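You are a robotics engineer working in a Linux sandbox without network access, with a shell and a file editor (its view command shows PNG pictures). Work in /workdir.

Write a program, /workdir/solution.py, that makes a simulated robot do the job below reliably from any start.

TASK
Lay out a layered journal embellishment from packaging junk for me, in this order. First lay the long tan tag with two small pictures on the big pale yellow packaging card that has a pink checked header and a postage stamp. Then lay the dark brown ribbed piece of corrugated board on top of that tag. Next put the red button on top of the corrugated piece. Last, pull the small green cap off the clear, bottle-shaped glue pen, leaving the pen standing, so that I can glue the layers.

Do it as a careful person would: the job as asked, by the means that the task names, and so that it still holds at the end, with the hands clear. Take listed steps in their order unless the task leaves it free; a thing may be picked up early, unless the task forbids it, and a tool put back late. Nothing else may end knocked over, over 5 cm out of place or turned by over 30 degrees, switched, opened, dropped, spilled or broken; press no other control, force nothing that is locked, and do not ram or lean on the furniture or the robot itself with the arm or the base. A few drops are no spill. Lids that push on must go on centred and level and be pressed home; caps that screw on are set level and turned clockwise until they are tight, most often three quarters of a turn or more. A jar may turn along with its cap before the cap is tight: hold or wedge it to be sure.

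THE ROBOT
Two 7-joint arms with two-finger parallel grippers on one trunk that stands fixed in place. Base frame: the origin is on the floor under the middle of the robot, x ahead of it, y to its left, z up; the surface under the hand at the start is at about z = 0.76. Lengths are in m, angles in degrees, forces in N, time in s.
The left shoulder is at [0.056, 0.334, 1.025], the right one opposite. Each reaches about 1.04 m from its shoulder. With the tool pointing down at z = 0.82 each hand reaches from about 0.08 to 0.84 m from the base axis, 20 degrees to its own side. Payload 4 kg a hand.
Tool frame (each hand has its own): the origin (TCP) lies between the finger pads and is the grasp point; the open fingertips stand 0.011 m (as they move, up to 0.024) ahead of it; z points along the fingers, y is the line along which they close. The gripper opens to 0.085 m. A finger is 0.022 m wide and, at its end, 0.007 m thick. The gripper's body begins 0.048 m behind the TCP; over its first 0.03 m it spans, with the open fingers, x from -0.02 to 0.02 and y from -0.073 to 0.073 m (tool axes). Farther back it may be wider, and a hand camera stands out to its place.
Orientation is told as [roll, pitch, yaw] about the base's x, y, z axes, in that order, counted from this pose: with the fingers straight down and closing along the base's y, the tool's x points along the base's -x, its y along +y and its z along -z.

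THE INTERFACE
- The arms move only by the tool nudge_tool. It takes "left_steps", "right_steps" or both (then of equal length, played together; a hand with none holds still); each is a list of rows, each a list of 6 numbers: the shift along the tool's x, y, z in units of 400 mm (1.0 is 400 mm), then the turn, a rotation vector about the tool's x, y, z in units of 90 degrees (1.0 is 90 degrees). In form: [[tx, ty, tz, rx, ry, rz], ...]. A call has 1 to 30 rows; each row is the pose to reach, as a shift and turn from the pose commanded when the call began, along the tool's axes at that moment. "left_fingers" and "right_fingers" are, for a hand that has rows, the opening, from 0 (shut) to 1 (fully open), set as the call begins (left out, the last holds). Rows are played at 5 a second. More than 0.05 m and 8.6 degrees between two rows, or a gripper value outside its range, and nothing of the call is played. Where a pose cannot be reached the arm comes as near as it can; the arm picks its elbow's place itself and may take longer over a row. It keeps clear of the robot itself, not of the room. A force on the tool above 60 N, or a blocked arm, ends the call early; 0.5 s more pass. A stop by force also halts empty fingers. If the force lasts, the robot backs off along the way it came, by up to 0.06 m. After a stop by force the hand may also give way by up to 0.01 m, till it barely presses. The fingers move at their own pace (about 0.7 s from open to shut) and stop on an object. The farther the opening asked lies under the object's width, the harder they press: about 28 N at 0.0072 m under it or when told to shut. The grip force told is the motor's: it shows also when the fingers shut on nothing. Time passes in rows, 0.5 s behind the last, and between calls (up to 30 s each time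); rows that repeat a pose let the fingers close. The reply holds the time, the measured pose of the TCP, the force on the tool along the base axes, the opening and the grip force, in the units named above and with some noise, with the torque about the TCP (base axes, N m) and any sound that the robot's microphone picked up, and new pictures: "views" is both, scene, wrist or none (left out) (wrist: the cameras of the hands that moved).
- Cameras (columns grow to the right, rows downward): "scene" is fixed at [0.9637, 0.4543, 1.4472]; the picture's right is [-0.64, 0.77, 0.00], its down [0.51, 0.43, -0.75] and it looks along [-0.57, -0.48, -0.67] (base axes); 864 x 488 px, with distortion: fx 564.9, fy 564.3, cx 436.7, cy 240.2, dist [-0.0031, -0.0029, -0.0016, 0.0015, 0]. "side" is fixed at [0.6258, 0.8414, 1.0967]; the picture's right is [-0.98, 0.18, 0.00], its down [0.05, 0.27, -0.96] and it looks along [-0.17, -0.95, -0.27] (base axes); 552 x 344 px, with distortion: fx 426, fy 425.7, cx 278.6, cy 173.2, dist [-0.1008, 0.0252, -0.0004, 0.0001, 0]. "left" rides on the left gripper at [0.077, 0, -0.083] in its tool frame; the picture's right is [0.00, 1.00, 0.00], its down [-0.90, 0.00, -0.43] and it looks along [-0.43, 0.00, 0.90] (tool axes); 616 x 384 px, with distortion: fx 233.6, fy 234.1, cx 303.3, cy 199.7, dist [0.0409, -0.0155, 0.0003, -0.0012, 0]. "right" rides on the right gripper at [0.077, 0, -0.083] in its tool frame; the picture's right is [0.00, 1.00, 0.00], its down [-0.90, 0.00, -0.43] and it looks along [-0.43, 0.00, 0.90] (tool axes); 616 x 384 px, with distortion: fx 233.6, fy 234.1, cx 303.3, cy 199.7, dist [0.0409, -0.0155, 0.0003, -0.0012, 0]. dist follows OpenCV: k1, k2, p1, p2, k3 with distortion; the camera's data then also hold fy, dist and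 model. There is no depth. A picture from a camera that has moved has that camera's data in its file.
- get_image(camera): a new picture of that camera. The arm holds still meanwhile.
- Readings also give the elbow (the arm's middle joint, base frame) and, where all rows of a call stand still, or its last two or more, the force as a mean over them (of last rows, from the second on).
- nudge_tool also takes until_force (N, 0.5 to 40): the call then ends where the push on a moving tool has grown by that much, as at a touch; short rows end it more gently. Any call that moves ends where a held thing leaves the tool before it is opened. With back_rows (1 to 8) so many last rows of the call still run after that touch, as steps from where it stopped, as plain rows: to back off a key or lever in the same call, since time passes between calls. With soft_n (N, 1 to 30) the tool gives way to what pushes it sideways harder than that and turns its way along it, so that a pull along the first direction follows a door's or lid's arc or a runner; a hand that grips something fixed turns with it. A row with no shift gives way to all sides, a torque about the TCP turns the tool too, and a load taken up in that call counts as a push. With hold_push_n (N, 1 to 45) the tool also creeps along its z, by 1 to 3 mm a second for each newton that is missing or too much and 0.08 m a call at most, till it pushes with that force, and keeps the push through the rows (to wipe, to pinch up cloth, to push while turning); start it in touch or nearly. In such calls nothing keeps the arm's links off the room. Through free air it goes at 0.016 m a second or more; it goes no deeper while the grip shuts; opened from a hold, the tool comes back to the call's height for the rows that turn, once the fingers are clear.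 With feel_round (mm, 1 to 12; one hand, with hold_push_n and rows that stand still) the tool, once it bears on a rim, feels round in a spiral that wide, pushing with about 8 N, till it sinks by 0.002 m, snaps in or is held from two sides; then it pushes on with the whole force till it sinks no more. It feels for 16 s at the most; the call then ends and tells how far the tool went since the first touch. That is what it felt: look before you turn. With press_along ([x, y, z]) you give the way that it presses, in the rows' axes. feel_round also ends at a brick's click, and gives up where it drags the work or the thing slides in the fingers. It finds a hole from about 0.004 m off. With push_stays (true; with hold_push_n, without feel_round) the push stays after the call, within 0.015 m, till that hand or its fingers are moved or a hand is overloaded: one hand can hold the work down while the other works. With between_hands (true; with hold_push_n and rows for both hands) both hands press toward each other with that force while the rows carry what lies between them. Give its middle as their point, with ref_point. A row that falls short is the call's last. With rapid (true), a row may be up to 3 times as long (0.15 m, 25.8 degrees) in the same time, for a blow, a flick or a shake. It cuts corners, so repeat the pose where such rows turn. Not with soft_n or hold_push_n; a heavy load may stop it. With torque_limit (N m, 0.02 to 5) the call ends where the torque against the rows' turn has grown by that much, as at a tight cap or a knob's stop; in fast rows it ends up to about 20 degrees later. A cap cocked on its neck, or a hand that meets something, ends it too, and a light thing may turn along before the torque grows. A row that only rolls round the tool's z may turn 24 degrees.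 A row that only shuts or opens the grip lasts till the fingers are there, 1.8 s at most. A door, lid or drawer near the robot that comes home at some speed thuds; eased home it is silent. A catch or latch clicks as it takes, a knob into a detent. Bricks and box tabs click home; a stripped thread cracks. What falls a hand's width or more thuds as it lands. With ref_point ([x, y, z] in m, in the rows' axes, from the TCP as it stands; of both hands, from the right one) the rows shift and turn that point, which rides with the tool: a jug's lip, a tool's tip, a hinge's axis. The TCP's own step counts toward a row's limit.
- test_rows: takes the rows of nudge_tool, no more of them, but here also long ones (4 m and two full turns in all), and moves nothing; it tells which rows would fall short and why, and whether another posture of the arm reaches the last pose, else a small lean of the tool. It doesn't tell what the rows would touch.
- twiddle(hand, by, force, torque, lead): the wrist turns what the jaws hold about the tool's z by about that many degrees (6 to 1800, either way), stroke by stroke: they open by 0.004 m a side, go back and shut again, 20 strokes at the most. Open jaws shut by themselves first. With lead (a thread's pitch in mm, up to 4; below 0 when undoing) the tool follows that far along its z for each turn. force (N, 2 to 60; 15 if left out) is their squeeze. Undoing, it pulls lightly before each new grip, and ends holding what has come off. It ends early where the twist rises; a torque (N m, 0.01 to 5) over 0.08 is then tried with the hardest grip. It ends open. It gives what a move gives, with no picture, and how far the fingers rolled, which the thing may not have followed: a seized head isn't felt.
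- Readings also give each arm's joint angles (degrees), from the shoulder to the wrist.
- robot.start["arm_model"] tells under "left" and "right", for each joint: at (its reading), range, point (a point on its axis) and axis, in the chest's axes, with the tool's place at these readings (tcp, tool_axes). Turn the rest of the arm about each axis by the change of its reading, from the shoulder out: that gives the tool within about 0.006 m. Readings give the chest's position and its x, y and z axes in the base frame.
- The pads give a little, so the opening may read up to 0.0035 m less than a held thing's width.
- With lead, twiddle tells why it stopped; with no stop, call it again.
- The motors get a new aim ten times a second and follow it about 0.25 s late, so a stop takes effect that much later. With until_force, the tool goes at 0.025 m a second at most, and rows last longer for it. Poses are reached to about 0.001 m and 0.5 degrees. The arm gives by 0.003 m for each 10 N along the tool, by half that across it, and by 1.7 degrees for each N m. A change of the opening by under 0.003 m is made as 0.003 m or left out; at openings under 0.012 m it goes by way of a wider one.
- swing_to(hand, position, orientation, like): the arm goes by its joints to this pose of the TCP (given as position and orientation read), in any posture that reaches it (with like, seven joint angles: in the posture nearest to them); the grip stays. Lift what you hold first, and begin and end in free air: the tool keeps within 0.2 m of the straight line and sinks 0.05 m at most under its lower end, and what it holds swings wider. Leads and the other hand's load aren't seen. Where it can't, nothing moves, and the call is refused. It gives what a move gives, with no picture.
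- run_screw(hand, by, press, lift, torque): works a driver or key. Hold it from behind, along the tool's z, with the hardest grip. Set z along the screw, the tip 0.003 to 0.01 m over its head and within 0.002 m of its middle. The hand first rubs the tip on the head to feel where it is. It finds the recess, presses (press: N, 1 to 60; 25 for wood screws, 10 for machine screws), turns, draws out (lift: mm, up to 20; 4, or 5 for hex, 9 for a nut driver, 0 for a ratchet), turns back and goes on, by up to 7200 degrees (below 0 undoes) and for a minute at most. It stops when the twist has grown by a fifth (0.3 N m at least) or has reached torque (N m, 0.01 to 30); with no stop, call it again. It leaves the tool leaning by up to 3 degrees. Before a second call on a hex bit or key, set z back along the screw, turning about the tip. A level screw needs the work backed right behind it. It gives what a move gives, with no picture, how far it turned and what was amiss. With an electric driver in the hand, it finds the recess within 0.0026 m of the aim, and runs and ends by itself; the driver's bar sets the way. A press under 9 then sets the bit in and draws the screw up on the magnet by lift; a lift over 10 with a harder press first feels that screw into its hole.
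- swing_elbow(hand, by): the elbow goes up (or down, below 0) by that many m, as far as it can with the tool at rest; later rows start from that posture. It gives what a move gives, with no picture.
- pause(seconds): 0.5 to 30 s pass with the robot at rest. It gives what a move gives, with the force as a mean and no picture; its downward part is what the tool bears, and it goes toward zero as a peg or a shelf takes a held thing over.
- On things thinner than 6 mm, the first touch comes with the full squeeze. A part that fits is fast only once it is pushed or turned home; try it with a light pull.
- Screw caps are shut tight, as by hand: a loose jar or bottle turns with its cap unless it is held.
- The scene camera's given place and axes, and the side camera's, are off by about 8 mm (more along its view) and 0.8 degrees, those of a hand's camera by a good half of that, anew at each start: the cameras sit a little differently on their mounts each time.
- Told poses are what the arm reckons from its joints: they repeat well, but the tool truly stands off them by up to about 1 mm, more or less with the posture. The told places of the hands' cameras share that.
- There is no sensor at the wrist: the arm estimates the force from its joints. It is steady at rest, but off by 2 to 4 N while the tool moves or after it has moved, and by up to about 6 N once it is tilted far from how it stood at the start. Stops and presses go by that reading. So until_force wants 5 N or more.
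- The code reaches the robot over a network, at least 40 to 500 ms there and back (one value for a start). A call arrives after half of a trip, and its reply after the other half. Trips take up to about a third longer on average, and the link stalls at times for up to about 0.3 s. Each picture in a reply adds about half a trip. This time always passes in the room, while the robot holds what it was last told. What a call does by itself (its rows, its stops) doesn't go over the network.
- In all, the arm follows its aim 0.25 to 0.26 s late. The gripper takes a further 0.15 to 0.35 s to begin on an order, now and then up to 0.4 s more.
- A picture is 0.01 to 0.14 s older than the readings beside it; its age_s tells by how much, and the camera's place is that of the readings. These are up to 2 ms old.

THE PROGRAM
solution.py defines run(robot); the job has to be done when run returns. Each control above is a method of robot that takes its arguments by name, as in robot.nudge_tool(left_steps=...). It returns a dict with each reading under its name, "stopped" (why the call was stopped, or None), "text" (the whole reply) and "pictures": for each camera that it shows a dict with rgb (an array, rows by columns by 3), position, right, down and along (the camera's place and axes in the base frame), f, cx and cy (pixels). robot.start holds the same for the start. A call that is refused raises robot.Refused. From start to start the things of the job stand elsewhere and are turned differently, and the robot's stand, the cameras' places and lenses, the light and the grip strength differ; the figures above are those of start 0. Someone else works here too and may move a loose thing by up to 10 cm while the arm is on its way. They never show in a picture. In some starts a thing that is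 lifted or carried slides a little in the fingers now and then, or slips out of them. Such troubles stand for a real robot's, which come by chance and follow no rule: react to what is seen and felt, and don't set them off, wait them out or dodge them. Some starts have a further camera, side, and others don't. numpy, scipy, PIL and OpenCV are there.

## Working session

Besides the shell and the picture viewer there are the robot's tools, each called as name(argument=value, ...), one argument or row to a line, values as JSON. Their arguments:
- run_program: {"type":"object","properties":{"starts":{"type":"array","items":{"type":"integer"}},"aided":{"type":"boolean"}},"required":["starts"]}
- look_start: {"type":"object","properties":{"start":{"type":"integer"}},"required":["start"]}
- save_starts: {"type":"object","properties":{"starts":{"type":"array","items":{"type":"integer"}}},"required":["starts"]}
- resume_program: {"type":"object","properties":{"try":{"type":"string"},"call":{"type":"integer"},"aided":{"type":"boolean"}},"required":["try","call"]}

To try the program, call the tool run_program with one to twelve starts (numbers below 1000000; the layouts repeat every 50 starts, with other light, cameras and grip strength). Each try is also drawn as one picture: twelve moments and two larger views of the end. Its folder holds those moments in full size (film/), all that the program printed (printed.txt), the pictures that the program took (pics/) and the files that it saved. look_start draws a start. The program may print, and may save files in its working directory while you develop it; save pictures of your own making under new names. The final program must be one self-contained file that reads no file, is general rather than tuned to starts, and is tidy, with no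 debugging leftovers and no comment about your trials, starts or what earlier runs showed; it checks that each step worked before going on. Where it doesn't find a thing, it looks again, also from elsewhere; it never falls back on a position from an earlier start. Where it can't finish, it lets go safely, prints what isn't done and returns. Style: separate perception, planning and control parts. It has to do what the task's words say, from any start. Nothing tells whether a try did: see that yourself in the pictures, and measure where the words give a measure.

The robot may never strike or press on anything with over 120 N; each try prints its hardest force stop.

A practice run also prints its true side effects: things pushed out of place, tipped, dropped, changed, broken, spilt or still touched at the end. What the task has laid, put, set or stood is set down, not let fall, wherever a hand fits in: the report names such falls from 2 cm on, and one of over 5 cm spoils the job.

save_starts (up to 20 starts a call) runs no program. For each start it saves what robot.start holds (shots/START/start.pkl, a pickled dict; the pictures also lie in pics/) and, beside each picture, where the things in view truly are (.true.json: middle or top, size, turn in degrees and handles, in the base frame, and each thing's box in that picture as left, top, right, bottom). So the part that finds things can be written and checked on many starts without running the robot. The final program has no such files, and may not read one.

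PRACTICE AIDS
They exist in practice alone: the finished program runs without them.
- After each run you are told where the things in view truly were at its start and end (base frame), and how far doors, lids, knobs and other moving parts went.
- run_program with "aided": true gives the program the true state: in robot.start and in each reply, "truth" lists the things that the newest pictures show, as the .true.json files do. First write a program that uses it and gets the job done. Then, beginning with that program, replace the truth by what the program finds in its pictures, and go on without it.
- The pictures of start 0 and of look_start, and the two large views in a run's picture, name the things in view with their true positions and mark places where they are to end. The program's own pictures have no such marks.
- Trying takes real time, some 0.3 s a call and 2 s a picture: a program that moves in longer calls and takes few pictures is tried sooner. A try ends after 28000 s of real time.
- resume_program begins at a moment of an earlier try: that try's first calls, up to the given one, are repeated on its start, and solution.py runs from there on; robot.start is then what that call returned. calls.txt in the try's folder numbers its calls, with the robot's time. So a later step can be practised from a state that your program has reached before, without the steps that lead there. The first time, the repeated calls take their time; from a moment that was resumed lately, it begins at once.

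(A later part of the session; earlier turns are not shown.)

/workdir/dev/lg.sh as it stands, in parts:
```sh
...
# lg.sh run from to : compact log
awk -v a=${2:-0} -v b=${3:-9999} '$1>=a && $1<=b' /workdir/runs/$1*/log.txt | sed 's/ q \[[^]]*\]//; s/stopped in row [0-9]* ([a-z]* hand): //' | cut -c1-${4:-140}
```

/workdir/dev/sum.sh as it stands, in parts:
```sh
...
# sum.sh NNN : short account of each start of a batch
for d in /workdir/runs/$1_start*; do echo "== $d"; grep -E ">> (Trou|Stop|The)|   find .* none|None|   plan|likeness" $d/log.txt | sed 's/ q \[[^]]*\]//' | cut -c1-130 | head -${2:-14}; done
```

run_program(
  starts=[70,71,73,74,75,76,78,79,100,101,102,104],
  aided=true,
)

```text
start 70: the program ran to its end; ended at 365 s after 177 calls; force stops 0; side effects: none; picture: runs/047_start70/film.png
truly, at the start (base frame, m): finished kraft tag middle [0.434, -0.294, 0.761], turned 52.0 degrees; cream hang card with a checked header middle [0.727, 0.145, 0.762], turned -85.0 degrees; piece of inked corrugated board middle [0.403, -0.012, 0.761], turned -179.0 degrees; red button middle [0.595, 0.167, 0.761], turned 177.0 degrees; glue pen middle [0.786, 0.032, 0.818], turned -116.0 degrees; blue button middle [0.515, 0.27, 0.761], turned -90.0 degrees; strip of white gauze middle [0.645, -0.28, 0.761], its own corners [[0.623, -0.21, 0.761], [0.631, -0.355, 0.76], [0.667, -0.353, 0.76], [0.657, -0.206, 0.762]], 96% lying open; short white slip of paper middle [0.6, -0.45, 0.76], its own corners [[0.591, -0.439, 0.76], [0.607, -0.461, 0.76], [0.612, -0.458, 0.76], [0.612, -0.458, 0.76]], 100% lying open; blue side tab of the game carton middle [0.717, 0.269, 0.772], turned to -0.0 degrees (shut -5.0, open 150.0); cap of the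 glue pen middle [0.785, 0.031, 0.871], turned -116.0 degrees; barcode flap of the game carton middle [0.689, 0.352, 0.772], turned to -0.0 degrees (shut -5.0, open 150.0); plain white card middle [0.753, 0.157, 0.76], turned -97.0 degrees; strip of peeled liner middle [0.75, -0.18, 0.76], turned -90.0 degrees; rose-gold stapler middle [0.729, -0.061, 0.774], turned 13.0 degrees; staple magazine middle [0.727, -0.05, 0.774], turned to -0.0 degrees (shut 0.0, open 4.0); windmill postage stamp middle [0.803, 0.177, 0.763], turned -86.0 degrees
truly, at the end (base frame, m): finished kraft tag middle [0.717, 0.143, 0.763], turned 8.0 degrees; cream hang card with a checked header middle [0.728, 0.146, 0.762], turned -85.0 degrees; piece of inked corrugated board middle [0.713, 0.148, 0.764], turned -71.0 degrees; red button middle [0.71, 0.143, 0.767], turned -158.0 degrees; glue pen middle [0.787, 0.031, 0.818], turned -116.0 degrees; short white slip of paper middle [0.6, -0.45, 0.76], its own corners [[0.591, -0.439, 0.76], [0.607, -0.461, 0.76], [0.612, -0.458, 0.76], [0.612, -0.458, 0.76]], 100% lying open; blue button middle [0.515, 0.27, 0.761], turned -90.0 degrees; barcode flap of the game carton middle [0.689, 0.352, 0.771], turned to -0.5 degrees (shut -5.0, open 150.0); long white offcut middle [0.724, 0.436, 0.76], turned -89.0 degrees; blank manila tag middle [0.71, 0.55, 0.76], turned -84.0 degrees; blue side tab of the game carton middle [0.717, 0.269, 0.771], turned to -0.2 degrees (shut -5.0, open 150.0)
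truly, parts that move: blue side tab of the game carton turns from -5 (shut) to 150 (open) degrees: -0 at the start, -0.2 to -0 on the way, -0.2 at the end; barcode flap of the game carton turns from -5 (shut) to 150 (open) degrees: -0 at the start, -0.5 to -0 on the way, -0.5 at the end; staple magazine turns from 0 (shut) to 4 (open) degrees: -0 at the start, -0 to -0 on the way, -0 at the end; stapler arm turns from 0 (shut) to 7 (open) degrees: -0 at the start, -0 to -0 on the way, -0 at the end; punch lever turns from 0 (shut) to 22 (open) degrees: -0 at the start, -0 to -0 on the way, -0 at the end; narrow dust flap of the white box turns from 155 (shut) to 0 (open) degrees: -0 at the start, -0 to -0 on the way, -0 at the end
Done: looking over the table.
Done: laying the tag on the card.
Done: laying the corrugated piece on the tag.
Trouble: the red button slipped out.
Done: putting the red button on the piece.
Done: pulling the cap off the glue pen.
Done: setting the cap down.
Done: checking the layers and clearing the hands.

start 71: the program ran to its end; ended at 487 s after 217 calls; force stops 0; side effects: none; picture: runs/047_start71/film.png
truly, at the start (base frame, m): finished kraft tag middle [0.468, 0.011, 0.761], turned 7.0 degrees; cream hang card with a checked header middle [0.727, 0.145, 0.762], turned -85.0 degrees; piece of inked corrugated board middle [0.456, 0.313, 0.761], turned -151.0 degrees; red button middle [0.383, 0.127, 0.761], turned 29.0 degrees; glue pen middle [0.786, 0.032, 0.818], turned -116.0 degrees; blue button middle [0.515, 0.27, 0.761], turned -90.0 degrees; barcode flap of the game carton middle [0.689, 0.352, 0.772], turned to -0.0 degrees (shut -5.0, open 150.0); blue side tab of the game carton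 middle [0.717, 0.269, 0.772], turned to -0.0 degrees (shut -5.0, open 150.0); long white offcut middle [0.724, 0.436, 0.76], turned -89.0 degrees; blank manila tag middle [0.71, 0.55, 0.76], turned -84.0 degrees
truly, at the end (base frame, m): finished kraft tag middle [0.717, 0.143, 0.763], turned 7.0 degrees; cream hang card with a checked header middle [0.728, 0.146, 0.762], turned -85.0 degrees; piece of inked corrugated board middle [0.712, 0.151, 0.764], turned -72.0 degrees; red button middle [0.71, 0.146, 0.767], turned 50.0 degrees; glue pen middle [0.786, 0.032, 0.818], turned -116.0 degrees; short white slip of paper middle [0.6, -0.45, 0.76], its own corners [[0.591, -0.439, 0.76], [0.607, -0.461, 0.76], [0.612, -0.458, 0.76], [0.612, -0.458, 0.76]], 100% lying open; blue button middle [0.515, 0.27, 0.761], turned -90.0 degrees; strip of white gauze middle [0.645, -0.28, 0.761], its own corners [[0.623, -0.21, 0.761], [0.631, -0.355, 0.76], [0.667, -0.353, 0.76], [0.657, -0.206, 0.762]], 96% lying open; barcode flap of the game carton middle [0.689, 0.352, 0.771], turned to -0.6 degrees (shut -5.0, open 150.0); long white offcut middle [0.724, 0.436, 0.76], turned -89.0 degrees; blank manila tag middle [0.71, 0.55, 0.76], turned -84.0 degrees; blue side tab of the game carton middle [0.717, 0.269, 0.771], turned to -0.3 degrees (shut -5.0, open 150.0)
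truly, parts that move: barcode flap of the game carton turns from -5 (shut) to 150 (open) degrees: -0 at the start, -0.6 to -0 on the way, -0.6 at the end; blue side tab of the game carton turns from -5 (shut) to 150 (open) degrees: -0 at the start, -0.3 to -0 on the way, -0.3 at the end; punch lever turns from 0 (shut) to 22 (open) degrees: -0 at the start, -0 to -0 on the way, -0 at the end; staple magazine turns from 0 (shut) to 4 (open) degrees: -0 at the start, -0 to -0 on the way, -0 at the end; stapler arm turns from 0 (shut) to 7 (open) degrees: -0 at the start, -0 to -0 on the way, -0 at the end; narrow dust flap of the white box turns from 155 (shut) to 0 (open) degrees: -0 at the start, -0 to -0 on the way, -0 at the end
Done: looking over the table.
Done: laying the tag on the card.
Trouble: the left hand fell short: stopped in row 10 (left hand): the held thing left the tool; the commanded pose is now the measured one.
Trouble: the corrugated piece is no longer where it was.
Done: laying the corrugated piece on the tag.
Trouble: the left hand fell short: stopped in row 7 (left hand): the held thing left the tool; the commanded pose is now the measured one.
Done: putting the red button on the piece.
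Done: pulling the cap off the glue pen.
Done: setting the cap down.
Done: checking the layers and clearing the hands.

start 73: the program ran to its end; ended at 399 s after 183 calls; force stops 0; side effects: none; picture: runs/047_start73/film.png
truly, at the start (base frame, m): finished kraft tag middle [0.571, -0.045, 0.761], turned -101.0 degrees; cream hang card with a checked header middle [0.727, 0.145, 0.762], turned -85.0 degrees; piece of inked corrugated board middle [0.587, 0.279, 0.761], turned 109.0 degrees; red button middle [0.49, 0.034, 0.761], turned -177.0 degrees; glue pen middle [0.786, 0.032, 0.818], turned -116.0 degrees; blue button middle [0.515, 0.27, 0.761], turned -90.0 degrees; barcode flap of the game carton middle [0.689, 0.352, 0.772], turned to -0.0 degrees (shut -5.0, open 150.0); blue side tab of the game carton middle [0.717, 0.269, 0.772], turned to -0.0 degrees (shut -5.0, open 150.0); long white offcut middle [0.724, 0.436, 0.76], turned -89.0 degrees; plain white card middle [0.753, 0.157, 0.76], turned -97.0 degrees; cap of the glue pen middle [0.785, 0.031, 0.871], turned -116.0 degrees; rose-gold stapler middle [0.729, -0.061, 0.774], turned 13.0 degrees; staple magazine middle [0.727, -0.05, 0.774], turned to -0.0 degrees (shut 0.0, open 4.0); stapler arm middle [0.73, -0.028, 0.774], turned to -0.0 degrees (shut 0.0, open 7.0); windmill postage stamp middle [0.803, 0.177, 0.763], turned -86.0 degrees; strip of white gauze middle [0.645, -0.28, 0.761], its own corners [[0.623, -0.21, 0.761], [0.631, -0.355, 0.76], [0.667, -0.353, 0.76], [0.657, -0.206, 0.762]], 96% lying open
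truly, at the end (base frame, m): finished kraft tag middle [0.717, 0.143, 0.763], turned 8.0 degrees; cream hang card with a checked header middle [0.728, 0.145, 0.762], turned -85.0 degrees; piece of inked corrugated board middle [0.709, 0.139, 0.764], turned 109.0 degrees; red button middle [0.711, 0.145, 0.767], turned -134.0 degrees; glue pen middle [0.787, 0.032, 0.818], turned -116.0 degrees; short white slip of paper middle [0.6, -0.45, 0.76], its own corners [[0.591, -0.439, 0.76], [0.607, -0.461, 0.76], [0.612, -0.458, 0.76], [0.612, -0.458, 0.76]], 100% lying open; blue button middle [0.515, 0.27, 0.761], turned -90.0 degrees; barcode flap of the game carton middle [0.689, 0.352, 0.771], turned to -0.6 degrees (shut -5.0, open 150.0); long white offcut middle [0.724, 0.436, 0.76], turned -89.0 degrees; blank manila tag middle [0.71, 0.55, 0.76], turned -84.0 degrees; blue side tab of the game carton middle [0.717, 0.269, 0.771], turned to -0.3 degrees (shut -5.0, open 150.0)
truly, parts that move: barcode flap of the game carton turns from -5 (shut) to 150 (open) degrees: -0 at the start, -0.6 to -0 on the way, -0.6 at the end; blue side tab of the game carton turns from -5 (shut) to 150 (open) degrees: -0 at the start, -0.3 to -0 on the way, -0.3 at the end; staple magazine turns from 0 (shut) to 4 (open) degrees: -0 at the start, -0 to -0 on the way, -0 at the end; stapler arm turns from 0 (shut) to 7 (open) degrees: -0 at the start, -0 to -0 on the way, -0 at the end; punch lever turns from 0 (shut) to 22 (open) degrees: -0 at the start, -0 to -0 on the way, -0 at the end; narrow dust flap of the white box turns from 155 (shut) to 0 (open) degrees: -0 at the start, -0 to -0 on the way, -0 at the end
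Done: looking over the table.
Trouble: the tag is no longer where it was.
Done: laying the tag on the card.
Done: laying the corrugated piece on the tag.
Done: putting the red button on the piece.
Done: pulling the cap off the glue pen.
Done: setting the cap down.
Done: checking the layers and clearing the hands.

start 74: the program ran to its end; ended at 400 s after 193 calls; force stops 0; side effects: none; picture: runs/047_start74/film.png
truly, at the start (base frame, m): finished kraft tag middle [0.408, -0.069, 0.761], turned -3.0 degrees; cream hang card with a checked header middle [0.727, 0.095, 0.762], turned -85.0 degrees; piece of inked corrugated board middle [0.439, 0.301, 0.761], turned -135.0 degrees; red button middle [0.574, 0.129, 0.761], turned 149.0 degrees; glue pen middle [0.786, -0.018, 0.818], turned -116.0 degrees; blue button middle [0.515, 0.22, 0.761], turned -90.0 degrees; barcode flap of the game carton middle [0.689, 0.302, 0.772], turned to -0.0 degrees (shut -5.0, open 150.0); strip of white gauze middle [0.645, -0.33, 0.761], its own corners [[0.623, -0.26, 0.761], [0.631, -0.405, 0.76], [0.667, -0.402, 0.76], [0.657, -0.256, 0.762]], 96% lying open; blue side tab of the game carton middle [0.716, 0.219, 0.772], turned to -0.0 degrees (shut -5.0, open 150.0); rose-gold stapler middle [0.729, -0.111, 0.774], turned 13.0 degrees; staple magazine middle [0.727, -0.1, 0.774], turned to -0.0 degrees (shut 0.0, open 4.0); stapler arm middle [0.73, -0.078, 0.774], turned to -0.0 degrees (shut 0.0, open 7.0); cap of the glue pen middle [0.785, -0.019, 0.871], turned -116.0 degrees; strip of peeled liner middle [0.75, -0.23, 0.76], turned -90.0 degrees; long white offcut middle [0.724, 0.386, 0.76], turned -89.0 degrees; brown kraft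 card middle [0.76, -0.089, 0.76], turned -56.0 degrees
truly, at the end (base frame, m): finished kraft tag middle [0.716, 0.095, 0.763], turned 7.0 degrees; cream hang card with a checked header middle [0.727, 0.096, 0.762], turned -85.0 degrees; piece of inked corrugated board middle [0.711, 0.1, 0.764], turned -70.0 degrees; red button middle [0.709, 0.094, 0.767], turned 178.0 degrees; glue pen middle [0.786, -0.018, 0.818], turned -116.0 degrees; short white slip of paper middle [0.6, -0.5, 0.76], its own corners [[0.591, -0.489, 0.76], [0.608, -0.511, 0.76], [0.612, -0.508, 0.76], [0.612, -0.508, 0.76]], 100% lying open; blue button middle [0.515, 0.22, 0.761], turned -90.0 degrees; strip of white gauze middle [0.645, -0.33, 0.761], its own corners [[0.623, -0.26, 0.761], [0.631, -0.405, 0.76], [0.667, -0.402, 0.76], [0.657, -0.256, 0.762]], 96% lying open; barcode flap of the game carton middle [0.689, 0.302, 0.771], turned to -0.6 degrees (shut -5.0, open 150.0); blank manila tag middle [0.71, 0.5, 0.76], turned -84.0 degrees; long white offcut middle [0.724, 0.386, 0.76], turned -89.0 degrees; punch lever middle [0.805, -0.42, 0.81], turned to -0.0 degrees (shut 0.0, open 22.0); blue side tab of the game carton middle [0.716, 0.219, 0.771], turned to -0.3 degrees (shut -5.0, open 150.0)
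truly, parts that move: barcode flap of the game carton turns from -5 (shut) to 150 (open) degrees: -0 at the start, -0.6 to -0 on the way, -0.6 at the end; blue side tab of the game carton turns from -5 (shut) to 150 (open) degrees: -0 at the start, -0.3 to -0 on the way, -0.3 at the end; staple magazine turns from 0 (shut) to 4 (open) degrees: -0 at the start, -0 to -0 on the way, -0 at the end; stapler arm turns from 0 (shut) to 7 (open) degrees: -0 at the start, -0 to -0 on the way, -0 at the end; punch lever turns from 0 (shut) to 22 (open) degrees: -0 at the start, -0 to -0 on the way, -0 at the end; narrow dust flap of the white box turns from 155 (shut) to 0 (open) degrees: -0 at the start, -0 to -0 on the way, -0 at the end
Done: looking over the table.
Done: laying the tag on the card.
Done: laying the corrugated piece on the tag.
Done: putting the red button on the piece.
Done: pulling the cap off the glue pen.
Done: setting the cap down.
Done: checking the layers and clearing the hands.

start 75: the program ran to its end; ended at 387 s after 187 calls; force stops 0; side effects: none; picture: runs/047_start75/film.png
truly, at the start (base frame, m): finished kraft tag middle [0.36, -0.364, 0.761], turned 166.0 degrees; cream hang card with a checked header middle [0.677, 0.095, 0.762], turned -85.0 degrees; piece of inked corrugated board middle [0.529, 0.265, 0.761], turned 64.0 degrees; red button middle [0.52, -0.23, 0.761], turned -156.0 degrees; glue pen middle [0.736, -0.018, 0.818], turned -116.0 degrees; blue button middle [0.465, 0.22, 0.761], turned -90.0 degrees; strip of white gauze middle [0.595, -0.33, 0.761], its own corners [[0.573, -0.26, 0.761], [0.581, -0.405, 0.76], [0.617, -0.403, 0.76], [0.607, -0.256, 0.762]], 96% lying open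; blue side tab of the game carton middle [0.667, 0.219, 0.772], turned to -0.0 degrees (shut -5.0, open 150.0); barcode flap of the game carton middle [0.639, 0.302, 0.772], turned to -0.0 degrees (shut -5.0, open 150.0); cap of the glue pen middle [0.735, -0.019, 0.871], turned -116.0 degrees; plain white card middle [0.703, 0.107, 0.76], turned -97.0 degrees; short white slip of paper middle [0.55, -0.5, 0.76], its own corners [[0.541, -0.489, 0.76], [0.557, -0.511, 0.76], [0.562, -0.508, 0.76], [0.562, -0.508, 0.76]], 100% lying open; strip of peeled liner middle [0.7, -0.23, 0.76], turned -90.0 degrees; windmill postage stamp middle [0.753, 0.127, 0.763], turned -86.0 degrees; rose-gold stapler middle [0.679, -0.111, 0.774], turned 13.0 degrees; staple magazine middle [0.677, -0.1, 0.774], turned to -0.0 degrees (shut 0.0, open 4.0)
truly, at the end (base frame, m): finished kraft tag middle [0.659, 0.096, 0.762], turned -173.0 degrees; cream hang card with a checked header middle [0.677, 0.095, 0.762], turned -85.0 degrees; piece of inked corrugated board middle [0.662, 0.094, 0.764], turned 109.0 degrees; red button middle [0.663, 0.099, 0.767], turned -168.0 degrees; glue pen middle [0.736, -0.018, 0.818], turned -116.0 degrees; short white slip of paper middle [0.55, -0.5, 0.76], its own corners [[0.541, -0.489, 0.76], [0.557, -0.511, 0.76], [0.562, -0.508, 0.76], [0.562, -0.508, 0.76]], 100% lying open; strip of white gauze middle [0.595, -0.33, 0.761], its own corners [[0.573, -0.26, 0.761], [0.581, -0.405, 0.76], [0.617, -0.403, 0.76], [0.607, -0.256, 0.762]], 96% lying open; blue button middle [0.465, 0.22, 0.761], turned -90.0 degrees; barcode flap of the game carton middle [0.639, 0.302, 0.771], turned to -0.6 degrees (shut -5.0, open 150.0); blank manila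 tag middle [0.66, 0.5, 0.76], turned -84.0 degrees; long white offcut middle [0.674, 0.386, 0.76], turned -89.0 degrees; punch lever middle [0.755, -0.42, 0.81], turned to -0.0 degrees (shut 0.0, open 22.0); one-hole punch middle [0.74, -0.42, 0.78], turned -90.0 degrees; blue side tab of the game carton middle [0.667, 0.219, 0.771], turned to -0.3 degrees (shut -5.0, open 150.0); strip of peeled liner middle [0.7, -0.23, 0.76], turned -90.0 degrees
truly, parts that move: blue side tab of the game carton turns from -5 (shut) to 150 (open) degrees: -0 at the start, -0.3 to -0 on the way, -0.3 at the end; barcode flap of the game carton turns from -5 (shut) to 150 (open) degrees: -0 at the start, -0.6 to -0 on the way, -0.6 at the end; staple magazine turns from 0 (shut) to 4 (open) degrees: -0 at the start, -0 to -0 on the way, -0 at the end; stapler arm turns from 0 (shut) to 7 (open) degrees: -0 at the start, -0 to -0 on the way, -0 at the end; punch lever turns from 0 (shut) to 22 (open) degrees: -0 at the start, -0 to -0 on the way, -0 at the end; narrow dust flap of the white box turns from 155 (shut) to 0 (open) degrees: -0 at the start, -0 to -0 on the way, -0 at the end
Done: looking over the table.
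Done: laying the tag on the card.
Done: laying the corrugated piece on the tag.
Done: putting the red button on the piece.
Done: pulling the cap off the glue pen.
Done: setting the cap down.
Done: checking the layers and clearing the hands.

start 76: the program ran to its end; ended at 322 s after 158 calls; force stops 0; side effects: none; picture: runs/047_start76/film.png
truly, at the start (base frame, m): finished kraft tag middle [0.464, -0.256, 0.761], turned -46.0 degrees; cream hang card with a checked header middle [0.777, 0.145, 0.762], turned -85.0 degrees; piece of inked corrugated board middle [0.451, 0.237, 0.761], turned 52.0 degrees; red button middle [0.464, 0.134, 0.761], turned 74.0 degrees; glue pen middle [0.836, 0.032, 0.818], turned -116.0 degrees; blue button middle [0.565, 0.27, 0.761], turned -90.0 degrees; strip of white gauze middle [0.695, -0.28, 0.761], its own corners [[0.673, -0.21, 0.761], [0.681, -0.355, 0.76], [0.717, -0.353, 0.76], [0.707, -0.207, 0.762]], 96% lying open; rose-gold stapler middle [0.779, -0.061, 0.774], turned 13.0 degrees; staple magazine middle [0.777, -0.05, 0.774], turned to -0.0 degrees (shut 0.0, open 4.0); stapler arm middle [0.78, -0.028, 0.774], turned to -0.0 degrees (shut 0.0, open 7.0); barcode flap of the game carton middle [0.739, 0.352, 0.772], turned to -0.0 degrees (shut -5.0, open 150.0); blue side tab of the game carton middle [0.767, 0.269, 0.772], turned to -0.0 degrees (shut -5.0, open 150.0); strip of peeled liner middle [0.8, -0.18, 0.76], turned -90.0 degrees; cap of the glue pen middle [0.835, 0.031, 0.871], turned -116.0 degrees; brown kraft card middle [0.81, -0.039, 0.76], turned -56.0 degrees; plain white card middle [0.803, 0.157, 0.76], turned -97.0 degrees
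truly, at the end (base frame, m): finished kraft tag middle [0.766, 0.142, 0.763], turned 7.0 degrees; cream hang card with a checked header middle [0.777, 0.145, 0.762], turned -85.0 degrees; piece of inked corrugated board middle [0.76, 0.137, 0.764], turned 110.0 degrees; red button middle [0.762, 0.144, 0.767], turned 110.0 degrees; glue pen middle [0.837, 0.032, 0.818], turned -116.0 degrees; blue button middle [0.565, 0.27, 0.761], turned -90.0 degrees; short white slip of paper middle [0.65, -0.45, 0.76], its own corners [[0.641, -0.439, 0.76], [0.657, -0.461, 0.76], [0.662, -0.458, 0.76], [0.662, -0.458, 0.76]], 100% lying open; strip of white gauze middle [0.695, -0.28, 0.761], its own corners [[0.673, -0.21, 0.761], [0.681, -0.355, 0.76], [0.717, -0.353, 0.76], [0.707, -0.207, 0.762]], 96% lying open; barcode flap of the game carton middle [0.739, 0.352, 0.771], turned to -0.5 degrees (shut -5.0, open 150.0); long white offcut middle [0.774, 0.436, 0.76], turned -89.0 degrees; blank manila tag middle [0.76, 0.55, 0.76], turned -84.0 degrees
truly, parts that move: staple magazine turns from 0 (shut) to 4 (open) degrees: -0 at the start, -0 to -0 on the way, -0 at the end; stapler arm turns from 0 (shut) to 7 (open) degrees: -0 at the start, -0 to -0 on the way, -0 at the end; barcode flap of the game carton turns from -5 (shut) to 150 (open) degrees: -0 at the start, -0.5 to -0 on the way, -0.5 at the end; blue side tab of the game carton turns from -5 (shut) to 150 (open) degrees: -0 at the start, -0.2 to -0 on the way, -0.2 at the end; punch lever turns from 0 (shut) to 22 (open) degrees: -0 at the start, -0 to -0 on the way, -0 at the end; narrow dust flap of the white box turns from 155 (shut) to 0 (open) degrees: -0 at the start, -0 to -0 on the way, -0 at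 the end
Done: looking over the table.
Done: laying the tag on the card.
Done: laying the corrugated piece on the tag.
Done: putting the red button on the piece.
Done: pulling the cap off the glue pen.
Done: setting the cap down.
Done: checking the layers and clearing the hands.

start 78: the program ran to its end; ended at 394 s after 175 calls; force stops 0; side effects: none; picture: runs/047_start78/film.png
truly, at the start (base frame, m): finished kraft tag middle [0.565, -0.134, 0.761], turned -46.0 degrees; cream hang card with a checked header middle [0.727, 0.095, 0.762], turned -85.0 degrees; piece of inked corrugated board middle [0.399, 0.211, 0.761], turned -171.0 degrees; red button middle [0.45, 0.163, 0.761], turned 38.0 degrees; glue pen middle [0.786, -0.018, 0.818], turned -116.0 degrees; blue button middle [0.515, 0.22, 0.761], turned -90.0 degrees; barcode flap of the game carton middle [0.689, 0.302, 0.772], turned to -0.0 degrees (shut -5.0, open 150.0); blue side tab of the game carton middle [0.717, 0.219, 0.772], turned to -0.0 degrees (shut -5.0, open 150.0); long white offcut middle [0.724, 0.386, 0.76], turned -89.0 degrees; plain white card middle [0.753, 0.107, 0.76], turned -97.0 degrees; strip of white gauze middle [0.645, -0.33, 0.761], its own corners [[0.623, -0.26, 0.761], [0.631, -0.405, 0.76], [0.667, -0.403, 0.76], [0.657, -0.256, 0.762]], 96% lying open; blank manila tag middle [0.71, 0.5, 0.76], turned -84.0 degrees; rose-gold stapler middle [0.729, -0.111, 0.774], turned 13.0 degrees; staple magazine middle [0.727, -0.1, 0.774], turned to -0.0 degrees (shut 0.0, open 4.0); flattened game carton middle [0.825, 0.288, 0.77], turned -90.0 degrees; stapler arm middle [0.73, -0.078, 0.774], turned to -0.0 degrees (shut 0.0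, open 7.0)
truly, at the end (base frame, m): finished kraft tag middle [0.716, 0.093, 0.763], turned 5.0 degrees; cream hang card with a checked header middle [0.728, 0.096, 0.762], turned -85.0 degrees; piece of inked corrugated board middle [0.711, 0.099, 0.764], turned -72.0 degrees; red button middle [0.708, 0.092, 0.767], turned 68.0 degrees; glue pen middle [0.786, -0.018, 0.818], turned -116.0 degrees; short white slip of paper middle [0.6, -0.5, 0.76], its own corners [[0.591, -0.489, 0.76], [0.607, -0.511, 0.76], [0.612, -0.508, 0.76], [0.612, -0.508, 0.76]], 100% lying open; blue button middle [0.515, 0.22, 0.761], turned -90.0 degrees; strip of white gauze middle [0.645, -0.33, 0.761], its own corners [[0.623, -0.26, 0.761], [0.631, -0.405, 0.76], [0.667, -0.403, 0.76], [0.657, -0.256, 0.762]], 96% lying open; barcode flap of the game carton middle [0.689, 0.302, 0.771], turned to -0.6 degrees (shut -5.0, open 150.0); blank manila tag middle [0.71, 0.5, 0.76], turned -84.0 degrees; long white offcut middle [0.724, 0.386, 0.76], turned -89.0 degrees; punch lever middle [0.805, -0.42, 0.81], turned to -0.0 degrees (shut 0.0, open 22.0); blue side tab of the game carton middle [0.717, 0.219, 0.771], turned to -0.3 degrees (shut -5.0, open 150.0)
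truly, parts that move: barcode flap of the game carton turns from -5 (shut) to 150 (open) degrees: -0 at the start, -0.6 to -0 on the way, -0.6 at the end; blue side tab of the game carton turns from -5 (shut) to 150 (open) degrees: -0 at the start, -0.3 to -0 on the way, -0.3 at the end; staple magazine turns from 0 (shut) to 4 (open) degrees: -0 at the start, -0 to -0 on the way, -0 at the end; stapler arm turns from 0 (shut) to 7 (open) degrees: -0 at the start, -0 to -0 on the way, -0 at the end; punch lever turns from 0 (shut) to 22 (open) degrees: -0 at the start, -0 to -0 on the way, -0 at the end; narrow dust flap of the white box turns from 155 (shut) to 0 (open) degrees: -0 at the start, -0 to -0 on the way, -0 at the end
Done: looking over the table.
Done: laying the tag on the card.
Done: laying the corrugated piece on the tag.
Done: putting the red button on the piece.
Done: pulling the cap off the glue pen.
Done: setting the cap down.
Done: checking the layers and clearing the hands.

start 79: the program ran to its end; ended at 456 s after 186 calls; force stops 0; side effects: none; picture: runs/047_start79/film.png
truly, at the start (base frame, m): finished kraft tag middle [0.514, -0.287, 0.761], turned -47.0 degrees; cream hang card with a checked header middle [0.727, 0.095, 0.762], turned -85.0 degrees; piece of inked corrugated board middle [0.467, -0.003, 0.761], turned 164.0 degrees; red button middle [0.387, -0.16, 0.761], turned 54.0 degrees; glue pen middle [0.786, -0.018, 0.818], turned -116.0 degrees; strip of white gauze middle [0.645, -0.33, 0.761], its own corners [[0.623, -0.26, 0.761], [0.631, -0.405, 0.76], [0.667, -0.403, 0.76], [0.657, -0.256, 0.762]], 96% lying open; blue button middle [0.515, 0.22, 0.761], turned -90.0 degrees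; short white slip of paper middle [0.6, -0.5, 0.76], its own corners [[0.591, -0.489, 0.76], [0.607, -0.511, 0.76], [0.612, -0.508, 0.76], [0.612, -0.508, 0.76]], 100% lying open; strip of peeled liner middle [0.75, -0.23, 0.76], turned -90.0 degrees; rose-gold stapler middle [0.729, -0.111, 0.774], turned 13.0 degrees; staple magazine middle [0.727, -0.1, 0.774], turned to -0.0 degrees (shut 0.0, open 4.0); cap of the glue pen middle [0.785, -0.019, 0.871], turned -116.0 degrees; punch lever middle [0.805, -0.42, 0.81], turned to -0.0 degrees (shut 0.0, open 22.0); stapler arm middle [0.73, -0.078, 0.774], turned to -0.0 degrees (shut 0.0, open 7.0); blue side tab of the game carton middle [0.717, 0.219, 0.772], turned to -0.0 degrees (shut -5.0, open 150.0); one-hole punch middle [0.79, -0.42, 0.78], turned -90.0 degrees
truly, at the end (base frame, m): finished kraft tag middle [0.717, 0.094, 0.763], turned 7.0 degrees; cream hang card with a checked header middle [0.728, 0.095, 0.762], turned -85.0 degrees; piece of inked corrugated board middle [0.713, 0.098, 0.764], turned -71.0 degrees; red button middle [0.71, 0.091, 0.767], turned 113.0 degrees; glue pen middle [0.786, -0.019, 0.818], turned -116.0 degrees; short white slip of paper middle [0.6, -0.5, 0.76], its own corners [[0.591, -0.489, 0.76], [0.607, -0.511, 0.76], [0.612, -0.508, 0.76], [0.612, -0.508, 0.76]], 100% lying open; blue button middle [0.515, 0.22, 0.761], turned -90.0 degrees; strip of white gauze middle [0.645, -0.33, 0.761], its own corners [[0.623, -0.26, 0.761], [0.631, -0.405, 0.76], [0.667, -0.403, 0.76], [0.657, -0.256, 0.762]], 96% lying open; barcode flap of the game carton middle [0.689, 0.302, 0.771], turned to -0.6 degrees (shut -5.0, open 150.0); blank manila tag middle [0.71, 0.5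, 0.76], turned -84.0 degrees; long white offcut middle [0.724, 0.386, 0.76], turned -89.0 degrees; punch lever middle [0.805, -0.42, 0.81], turned to -0.0 degrees (shut 0.0, open 22.0); blue side tab of the game carton middle [0.717, 0.219, 0.771], turned to -0.3 degrees (shut -5.0, open 150.0)
truly, parts that move: staple magazine turns from 0 (shut) to 4 (open) degrees: -0 at the start, -0 to -0 on the way, -0 at the end; punch lever turns from 0 (shut) to 22 (open) degrees: -0 at the start, -0 to -0 on the way, -0 at the end; stapler arm turns from 0 (shut) to 7 (open) degrees: -0 at the start, -0 to -0 on the way, -0 at the end; blue side tab of the game carton turns from -5 (shut) to 150 (open) degrees: -0 at the start, -0.3 to -0 on the way, -0.3 at the end; barcode flap of the game carton turns from -5 (shut) to 150 (open) degrees: -0 at the start, -0.6 to -0 on the way, -0.6 at the end; narrow dust flap of the white box turns from 155 (shut) to 0 (open) degrees: -0 at the start, -0 to -0 on the way, -0 at the end
Done: looking over the table.
Done: laying the tag on the card.
Trouble: the corrugated piece is no longer where it was.
Done: laying the corrugated piece on the tag.
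Done: putting the red button on the piece.
Done: pulling the cap off the glue pen.
Done: setting the cap down.
Done: checking the layers and clearing the hands.

start 100: the program ran to its end; ended at 406 s after 184 calls; force stops 0; side effects: none; picture: runs/047_start100/film.png
truly, at the start (base frame, m): finished kraft tag middle [0.383, -0.174, 0.761], turned -24.0 degrees; cream hang card with a checked header middle [0.677, 0.145, 0.762], turned -85.0 degrees; piece of inked corrugated board middle [0.406, 0.082, 0.761], turned -157.0 degrees; red button middle [0.518, 0.261, 0.761], turned 160.0 degrees; glue pen middle [0.736, 0.032, 0.818], turned -116.0 degrees; rose-gold stapler middle [0.679, -0.061, 0.774], turned 13.0 degrees; staple magazine middle [0.677, -0.05, 0.774], turned to -0.0 degrees (shut 0.0, open 4.0); cap of the glue pen middle [0.735, 0.031, 0.871], turned -116.0 degrees; strip of white gauze middle [0.595, -0.28, 0.761], its own corners [[0.573, -0.21, 0.761], [0.581, -0.355, 0.76], [0.617, -0.353, 0.76], [0.607, -0.206, 0.762]], 96% lying open; stapler arm middle [0.68, -0.028, 0.774], turned to -0.0 degrees (shut 0.0, open 7.0); strip of peeled liner middle [0.7, -0.18, 0.76], turned -90.0 degrees; brown kraft card middle [0.71, -0.039, 0.76], turned -56.0 degrees; blue button middle [0.465, 0.27, 0.761], turned -90.0 degrees; pale yellow card middle [0.772, -0.128, 0.76], turned -96.0 degrees; aged tan card middle [0.739, 0.035, 0.761], turned -135.0 degrees; strip of tape backing middle [0.762, 0.023, 0.762], its own corners [[0.753, 0.035, 0.763], [0.763, 0.008, 0.762], [0.771, 0.01, 0.762], [0.759, 0.038, 0.763]], 100% lying open
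truly, at the end (base frame, m): finished kraft tag middle [0.68, 0.146, 0.764], turned 7.0 degrees; cream hang card with a checked header middle [0.677, 0.145, 0.762], turned -85.0 degrees; piece of inked corrugated board middle [0.676, 0.154, 0.764], turned -71.0 degrees; red button middle [0.674, 0.148, 0.767], turned 175.0 degrees; glue pen middle [0.735, 0.031, 0.818], turned -116.0 degrees; short white slip of paper middle [0.55, -0.45, 0.76], its own corners [[0.541, -0.439, 0.76], [0.557, -0.461, 0.76], [0.562, -0.458, 0.76], [0.562, -0.458, 0.76]], 100% lying open; blue button middle [0.465, 0.27, 0.761], turned -90.0 degrees; barcode flap of the game carton middle [0.639, 0.352, 0.771], turned to -0.6 degrees (shut -5.0, open 150.0); strip of white gauze middle [0.595, -0.28, 0.761], its own corners [[0.573, -0.21, 0.761], [0.581, -0.355, 0.76], [0.617, -0.353, 0.76], [0.607, -0.206, 0.762]], 96% lying open; long white offcut middle [0.674, 0.436, 0.76], turned -89.0 degrees; blank manila tag middle [0.66, 0.55, 0.76], turned -84.0 degrees; blue side tab of the game carton middle [0.667, 0.269, 0.771], turned to -0.3 degrees (shut -5.0, open 150.0); punch lever middle [0.755, -0.37, 0.81], turned to -0.0 degrees (shut 0.0, open 22.0); one-hole punch middle [0.74, -0.37, 0.78], turned -90.0 degrees
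truly, parts that move: staple magazine turns from 0 (shut) to 4 (open) degrees: -0 at the start, -0 to -0 on the way, -0 at the end; stapler arm turns from 0 (shut) to 7 (open) degrees: -0 at the start, -0 to -0 on the way, -0 at the end; punch lever turns from 0 (shut) to 22 (open) degrees: -0 at the start, -0 to -0 on the way, -0 at the end; blue side tab of the game carton turns from -5 (shut) to 150 (open) degrees: -0 at the start, -0.3 to -0 on the way, -0.3 at the end; barcode flap of the game carton turns from -5 (shut) to 150 (open) degrees: -0 at the start, -0.6 to -0 on the way, -0.6 at the end; narrow dust flap of the white box turns from 155 (shut) to 0 (open) degrees: -0 at the start, -0 to -0 on the way, -0 at the end
Done: looking over the table.
Done: laying the tag on the card.
Done: laying the corrugated piece on the tag.
Done: putting the red button on the piece.
Done: pulling the cap off the glue pen.
Done: setting the cap down.
Done: checking the layers and clearing the hands.

start 101: the program ran to its end; ended at 388 s after 198 calls; force stops 0; side effects: none; picture: runs/047_start101/film.png
truly, at the start (base frame, m): finished kraft tag middle [0.533, -0.178, 0.761], turned 150.0 degrees; cream hang card with a checked header middle [0.727, 0.145, 0.762], turned -85.0 degrees; piece of inked corrugated board middle [0.459, 0.124, 0.761], turned -48.0 degrees; red button middle [0.434, -0.139, 0.761], turned 161.0 degrees; glue pen middle [0.786, 0.032, 0.818], turned -116.0 degrees; blue button middle [0.515, 0.27, 0.761], turned -90.0 degrees; strip of white gauze middle [0.645, -0.28, 0.761], its own corners [[0.623, -0.21, 0.761], [0.631, -0.355, 0.76], [0.667, -0.352, 0.76], [0.657, -0.206, 0.762]], 96% lying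 open; rose-gold stapler middle [0.729, -0.061, 0.774], turned 13.0 degrees; cap of the glue pen middle [0.785, 0.031, 0.871], turned -116.0 degrees; staple magazine middle [0.727, -0.05, 0.774], turned to -0.0 degrees (shut 0.0, open 4.0); blue side tab of the game carton middle [0.716, 0.269, 0.772], turned to -0.0 degrees (shut -5.0, open 150.0); stapler arm middle [0.73, -0.028, 0.774], turned to -0.0 degrees (shut 0.0, open 7.0); strip of peeled liner middle [0.75, -0.18, 0.76], turned -90.0 degrees; plain white card middle [0.753, 0.158, 0.76], turned -97.0 degrees; barcode flap of the game carton middle [0.689, 0.352, 0.772], turned to -0.0 degrees (shut -5.0, open 150.0); brown kraft card middle [0.76, -0.039, 0.76], turned -56.0 degrees
truly, at the end (base frame, m): finished kraft tag middle [0.711, 0.144, 0.763], turned 179.0 degrees; cream hang card with a checked header middle [0.728, 0.146, 0.762], turned -85.0 degrees; piece of inked corrugated board middle [0.717, 0.149, 0.764], turned -79.0 degrees; red button middle [0.715, 0.144, 0.767], turned 172.0 degrees; glue pen middle [0.785, 0.031, 0.818], turned -117.0 degrees; short white slip of paper middle [0.6, -0.45, 0.76], its own corners [[0.591, -0.439, 0.76], [0.608, -0.461, 0.76], [0.612, -0.458, 0.76], [0.612, -0.458, 0.76]], 100% lying open; blue button middle [0.515, 0.27, 0.761], turned -90.0 degrees; strip of white gauze middle [0.645, -0.28, 0.761], its own corners [[0.623, -0.21, 0.761], [0.631, -0.355, 0.76], [0.667, -0.352, 0.76], [0.657, -0.206, 0.762]], 96% lying open; barcode flap of the game carton middle [0.689, 0.352, 0.771], turned to -0.5 degrees (shut -5.0, open 150.0); long white offcut middle [0.724, 0.436, 0.76], turned -89.0 degrees; blank manila tag middle [0.71, 0.55, 0.76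], turned -84.0 degrees; blue side tab of the game carton middle [0.716, 0.269, 0.771], turned to -0.2 degrees (shut -5.0, open 150.0)
truly, parts that move: staple magazine turns from 0 (shut) to 4 (open) degrees: -0 at the start, -0 to -0 on the way, -0 at the end; blue side tab of the game carton turns from -5 (shut) to 150 (open) degrees: -0 at the start, -0.2 to -0 on the way, -0.2 at the end; stapler arm turns from 0 (shut) to 7 (open) degrees: -0 at the start, -0 to -0 on the way, -0 at the end; barcode flap of the game carton turns from -5 (shut) to 150 (open) degrees: -0 at the start, -0.5 to -0 on the way, -0.5 at the end; punch lever turns from 0 (shut) to 22 (open) degrees: -0 at the start, -0 to -0 on the way, -0 at the end; narrow dust flap of the white box turns from 155 (shut) to 0 (open) degrees: -0 at the start, -0 to -0 on the way, -0 at the end
Done: looking over the table.
Done: laying the tag on the card.
Done: laying the corrugated piece on the tag.
Trouble: the left hand fell short: stopped in row 6 (left hand): the held thing left the tool; the commanded pose is now the measured one.
Done: putting the red button on the piece.
Done: pulling the cap off the glue pen.
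Done: setting the cap down.
Done: checking the layers and clearing the hands.

start 102: the program ran to its end; ended at 369 s after 170 calls; force stops 0; side effects: none; picture: runs/047_start102/film.png
truly, at the start (base frame, m): finished kraft tag middle [0.362, -0.156, 0.761], turned -13.0 degrees; cream hang card with a checked header middle [0.677, 0.145, 0.762], turned -85.0 degrees; piece of inked corrugated board middle [0.418, 0.221, 0.761], turned 176.0 degrees; red button middle [0.307, -0.06, 0.761], turned 90.0 degrees; glue pen middle [0.736, 0.032, 0.818], turned -116.0 degrees; blue button middle [0.465, 0.27, 0.761], turned -90.0 degrees; barcode flap of the game carton middle [0.639, 0.352, 0.772], turned to -0.0 degrees (shut -5.0, open 150.0); blue side tab of the game carton middle [0.666, 0.269, 0.772], turned to -0.0 degrees (shut -5.0, open 150.0); strip of white gauze middle [0.595, -0.28, 0.761], its own corners [[0.573, -0.21, 0.761], [0.581, -0.355, 0.76], [0.617, -0.352, 0.76], [0.607, -0.206, 0.762]], 96% lying open; rose-gold stapler middle [0.679, -0.061, 0.774], turned 13.0 degrees; staple magazine middle [0.677, -0.05, 0.774], turned to -0.0 degrees (shut 0.0, open 4.0); cap of the glue pen middle [0.735, 0.031, 0.871], turned -116.0 degrees; stapler arm middle [0.68, -0.028, 0.774], turned to -0.0 degrees (shut 0.0, open 7.0); strip of peeled liner middle [0.7, -0.18, 0.76], turned -90.0 degrees; long white offcut middle [0.674, 0.436, 0.76], turned -89.0 degrees; plain white card middle [0.703, 0.158, 0.76], turned -97.0 degrees
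truly, at the end (base frame, m): finished kraft tag middle [0.667, 0.143, 0.763], turned 8.0 degrees; cream hang card with a checked header middle [0.678, 0.146, 0.762], turned -85.0 degrees; piece of inked corrugated board middle [0.661, 0.148, 0.764], turned -69.0 degrees; red button middle [0.658, 0.142, 0.767], turned 97.0 degrees; glue pen middle [0.736, 0.032, 0.818], turned -116.0 degrees; short white slip of paper middle [0.55, -0.45, 0.76], its own corners [[0.541, -0.439, 0.76], [0.558, -0.461, 0.76], [0.562, -0.458, 0.76], [0.562, -0.458, 0.76]], 100% lying open; blue button middle [0.465, 0.27, 0.761], turned -90.0 degrees; barcode flap of the game carton middle [0.639, 0.352, 0.771], turned to -0.6 degrees (shut -5.0, open 150.0); strip of white gauze middle [0.595, -0.28, 0.761], its own corners [[0.573, -0.21, 0.761], [0.581, -0.355, 0.76], [0.617, -0.352, 0.76], [0.607, -0.206, 0.762]], 96% lying open; long white offcut middle [0.674, 0.436, 0.76], turned -89.0 degrees; blank manila tag middle [0.66, 0.55, 0.76], turned -84.0 degrees; blue side tab of the game carton middle [0.666, 0.269, 0.771], turned to -0.3 degrees (shut -5.0, open 150.0); punch lever middle [0.755, -0.37, 0.81], turned to -0.0 degrees (shut 0.0, open 22.0); one-hole punch middle [0.74, -0.37, 0.78], turned -90.0 degrees
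truly, parts that move: barcode flap of the game carton turns from -5 (shut) to 150 (open) degrees: -0 at the start, -0.6 to -0 on the way, -0.6 at the end; blue side tab of the game carton turns from -5 (shut) to 150 (open) degrees: -0 at the start, -0.3 to -0 on the way, -0.3 at the end; staple magazine turns from 0 (shut) to 4 (open) degrees: -0 at the start, -0 to -0 on the way, -0 at the end; stapler arm turns from 0 (shut) to 7 (open) degrees: -0 at the start, -0 to -0 on the way, -0 at the end; punch lever turns from 0 (shut) to 22 (open) degrees: -0 at the start, -0 to -0 on the way, -0 at the end; narrow dust flap of the white box turns from 155 (shut) to 0 (open) degrees: -0 at the start, -0 to -0 on the way, -0 at the end
Done: looking over the table.
Done: laying the tag on the card.
Done: laying the corrugated piece on the tag.
Done: putting the red button on the piece.
Done: pulling the cap off the glue pen.
Done: setting the cap down.
Done: checking the layers and clearing the hands.

start 104: the program ran to its end; ended at 501 s after 209 calls; force stops 0; side effects: none; picture: runs/047_start104/film.png
truly, at the start (base frame, m): finished kraft tag middle [0.474, -0.16, 0.761], turned 14.0 degrees; cream hang card with a checked header middle [0.777, 0.145, 0.762], turned -85.0 degrees; piece of inked corrugated board middle [0.483, -0.04, 0.761], turned 47.0 degrees; red button middle [0.579, -0.198, 0.761], turned -8.0 degrees; glue pen middle [0.836, 0.032, 0.818], turned -116.0 degrees; strip of white gauze middle [0.695, -0.28, 0.761], its own corners [[0.673, -0.21, 0.761], [0.681, -0.355, 0.76], [0.717, -0.353, 0.76], [0.707, -0.207, 0.762]], 96% lying open; blue button middle [0.565, 0.27, 0.761], turned -90.0 degrees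; short white slip of paper middle [0.65, -0.45, 0.76], its own corners [[0.641, -0.439, 0.76], [0.657, -0.461, 0.76], [0.662, -0.458, 0.76], [0.662, -0.458, 0.76]], 100% lying open; strip of peeled liner middle [0.8, -0.18, 0.76], turned -90.0 degrees; rose-gold stapler middle [0.779, -0.061, 0.774], turned 13.0 degrees; cap of the glue pen middle [0.835, 0.031, 0.871], turned -116.0 degrees; staple magazine middle [0.777, -0.05, 0.774], turned to -0.0 degrees (shut 0.0, open 4.0)
truly, at the end (base frame, m): finished kraft tag middle [0.767, 0.141, 0.763], turned 7.0 degrees; cream hang card with a checked header middle [0.778, 0.146, 0.762], turned -85.0 degrees; piece of inked corrugated board middle [0.761, 0.136, 0.764], turned 110.0 degrees; red button middle [0.765, 0.143, 0.767], turned 138.0 degrees; glue pen middle [0.836, 0.032, 0.818], turned -117.0 degrees; blue button middle [0.565, 0.27, 0.761], turned -90.0 degrees; short white slip of paper middle [0.65, -0.45, 0.76], its own corners [[0.641, -0.439, 0.76], [0.657, -0.461, 0.76], [0.662, -0.458, 0.76], [0.662, -0.458, 0.76]], 100% lying open; barcode flap of the game carton middle [0.739, 0.352, 0.771], turned to -0.7 degrees (shut -5.0, open 150.0); long white offcut middle [0.774, 0.436, 0.76], turned -89.0 degrees; blank manila tag middle [0.76, 0.55, 0.76], turned -84.0 degrees
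truly, parts that move: staple magazine turns from 0 (shut) to 4 (open) degrees: -0 at the start, -0 to -0 on the way, -0 at the end; barcode flap of the game carton turns from -5 (shut) to 150 (open) degrees: -0 at the start, -0.7 to -0 on the way, -0.7 at the end; punch lever turns from 0 (shut) to 22 (open) degrees: -0 at the start, -0 to -0 on the way, -0 at the end; stapler arm turns from 0 (shut) to 7 (open) degrees: -0 at the start, -0 to -0 on the way, -0 at the end; blue side tab of the game carton turns from -5 (shut) to 150 (open) degrees: -0 at the start, -0.3 to -0 on the way, -0.3 at the end; narrow dust flap of the white box turns from 155 (shut) to 0 (open) degrees: -0 at the start, -0 to -0 on the way, -0 at the end
Done: looking over the table.
Done: laying the tag on the card.
Done: laying the corrugated piece on the tag.
Trouble: the right hand fell short: stopped in row 7 (right hand): the held thing left the tool; the commanded pose is now the measured one.
Trouble: the left hand fell short: stopped in row 6 (left hand): the held thing left the tool; the commanded pose is now the measured one.
Done: putting the red button on the piece.
Done: pulling the cap off the glue pen.
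Done: setting the cap down.
Done: checking the layers and clearing the hands.
```

```bash
cd /workdir; for d in runs/047_*; do echo -n "${d#runs/} "; grep "~ cap of" $d/log.txt | tail -1 | cut -c25-; done; for s in 70 71 73 79; do echo == $s; grep -B4 -A0 ">> Trouble" runs/047_start$s/log.txt | sed 's/ q \[[^]]*\]//; s/stopped in row [0-9]* ([a-z]* hand): //' | cut -c1-125; done
```

```text
047_start100 lu [0.54, 0.03, 0.77] -117.0 1 [0.76, 0.779]
047_start101 lu [0.59, 0.03, 0.77] -119.0 1 [0.76, 0.779]
047_start102 lu [0.539, 0.031, 0.77] -119.0 1 [0.76, 0.779]
047_start104 lu [0.641, 0.029, 0.769] -119.0 2 [0.76, 0.779]
047_start70 lu [0.591, 0.03, 0.769] -118.0 0 [0.76, 0.779]
047_start71 lu [0.591, 0.03, 0.769] -122.0 3 [0.76, 0.779]
047_start73 lu [0.592, 0.03, 0.769] -120.0 3 [0.76, 0.779]
047_start74 lu [0.591, -0.02, 0.77] -118.0 1 [0.76, 0.779]
047_start75 lu [0.54, -0.019, 0.77] -118.0 0 [0.76, 0.779]
047_start76 lu [0.641, 0.03, 0.77] -118.0 1 [0.76, 0.779]
047_start78 lu [0.59, -0.021, 0.769] -120.0 3 [0.76, 0.779]
047_start79 lu [0.591, -0.02, 0.769] -116.0 2 [0.76, 0.779]
== 70
123 t272 move<rise<pick l [0.5959, 0.1658, 0.8015] [0, 0, 162] Fz -1.3 w 0.0156 22.5 
123       ~ red button [0.594, 0.166, 0.779] 177.0 0 [0.777, 0.78]
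124 t273 move<carry<put l [0.713, 0.1424, 0.802] [0, 0, -173] Fz -1.0 w 0.0083 0.2 
124       ~ red button [0.71, 0.143, 0.767] -158.0 1 [0.765, 0.768]
124 >> Trouble: the red button slipped out.
== 71
 98 t254 move<rise<pick l [0.4503, 0.3134, 0.8001] [0, 0, 107] Fz -2.0 w 0.0383 22.5 
 98       ~ piece of inked [0.457, 0.313, 0.778] -150.0 2 [0.775, 0.782]
 99 t257 move<carry<stack l [0.5527, 0.1252, 0.8003] [0, 0, -174] Fz 0.8 w 0.0317 0.0 the held thing left the tool; the comma
 99       ~ piece of inked [0.515, 0.122, 0.761] -80.0 1 [0.758, 0.764]
 99 >> Trouble: the left hand fell short: the held thing left the tool; the commanded pose is now the measured one.
--
107 t278 move<travel<hover l [0.5088, 0.1166, 0.8115] [0, 0, 178] Fz 1.3 w 0.0848 0.0 
107       ~ piece of inked [0.514, 0.117, 0.761] -79.0 1 [0.758, 0.764]
108       ~ piece of inked [0.501, 0.071, 0.761] -78.0 1 [0.758, 0.764]
108    find corrugated piece 0.05 none
108 >> Trouble: the corrugated piece is no longer where it was.
--
145 t348 move<rise<pick l [0.3849, 0.1281, 0.8017] [0, 0, 148] Fz -1.4 w 0.016 27.8 
145       ~ red button [0.384, 0.129, 0.779] 30.0 0 [0.777, 0.78]
146 t351 move<carry<stack l [0.5526, 0.1284, 0.8016] [0, 0, -174] Fz 0.9 w 0.0072 0.1 the held thing left the tool; the comma
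146       ~ red button [0.555, 0.139, 0.761] 83.0 0 [0.76, 0.763]
146 >> Trouble: the left hand fell short: the held thing left the tool; the commanded pose is now the measured one.
== 73
 35 t113 move<travel<hover r [0.5778, -0.0424, 0.8074] [0, 0, 169] Fz -0.7 w 0.0852 0.1 
 35       ~ finished kraft [0.526, -0.061, 0.761] -102.0 0 [0.76, 0.763]
 36       ~ finished kraft [0.501, -0.069, 0.761] -104.0 0 [0.76, 0.763]
 36    find tag 0.05 none
 36 >> Trouble: the tag is no longer where it was.
== 79
 85 t244 move<travel<hover l [0.464, 0.0019, 0.8103] [0, 0, 62] Fz 1.3 w 0.0853 0.0 
 85       ~ piece of inked [0.474, -0.064, 0.761] 154.0 1 [0.758, 0.764]
 86       ~ piece of inked [0.474, -0.068, 0.761] 154.0 1 [0.758, 0.764]
 86    find corrugated piece 0.05 none
 86 >> Trouble: the corrugated piece is no longer where it was.
```

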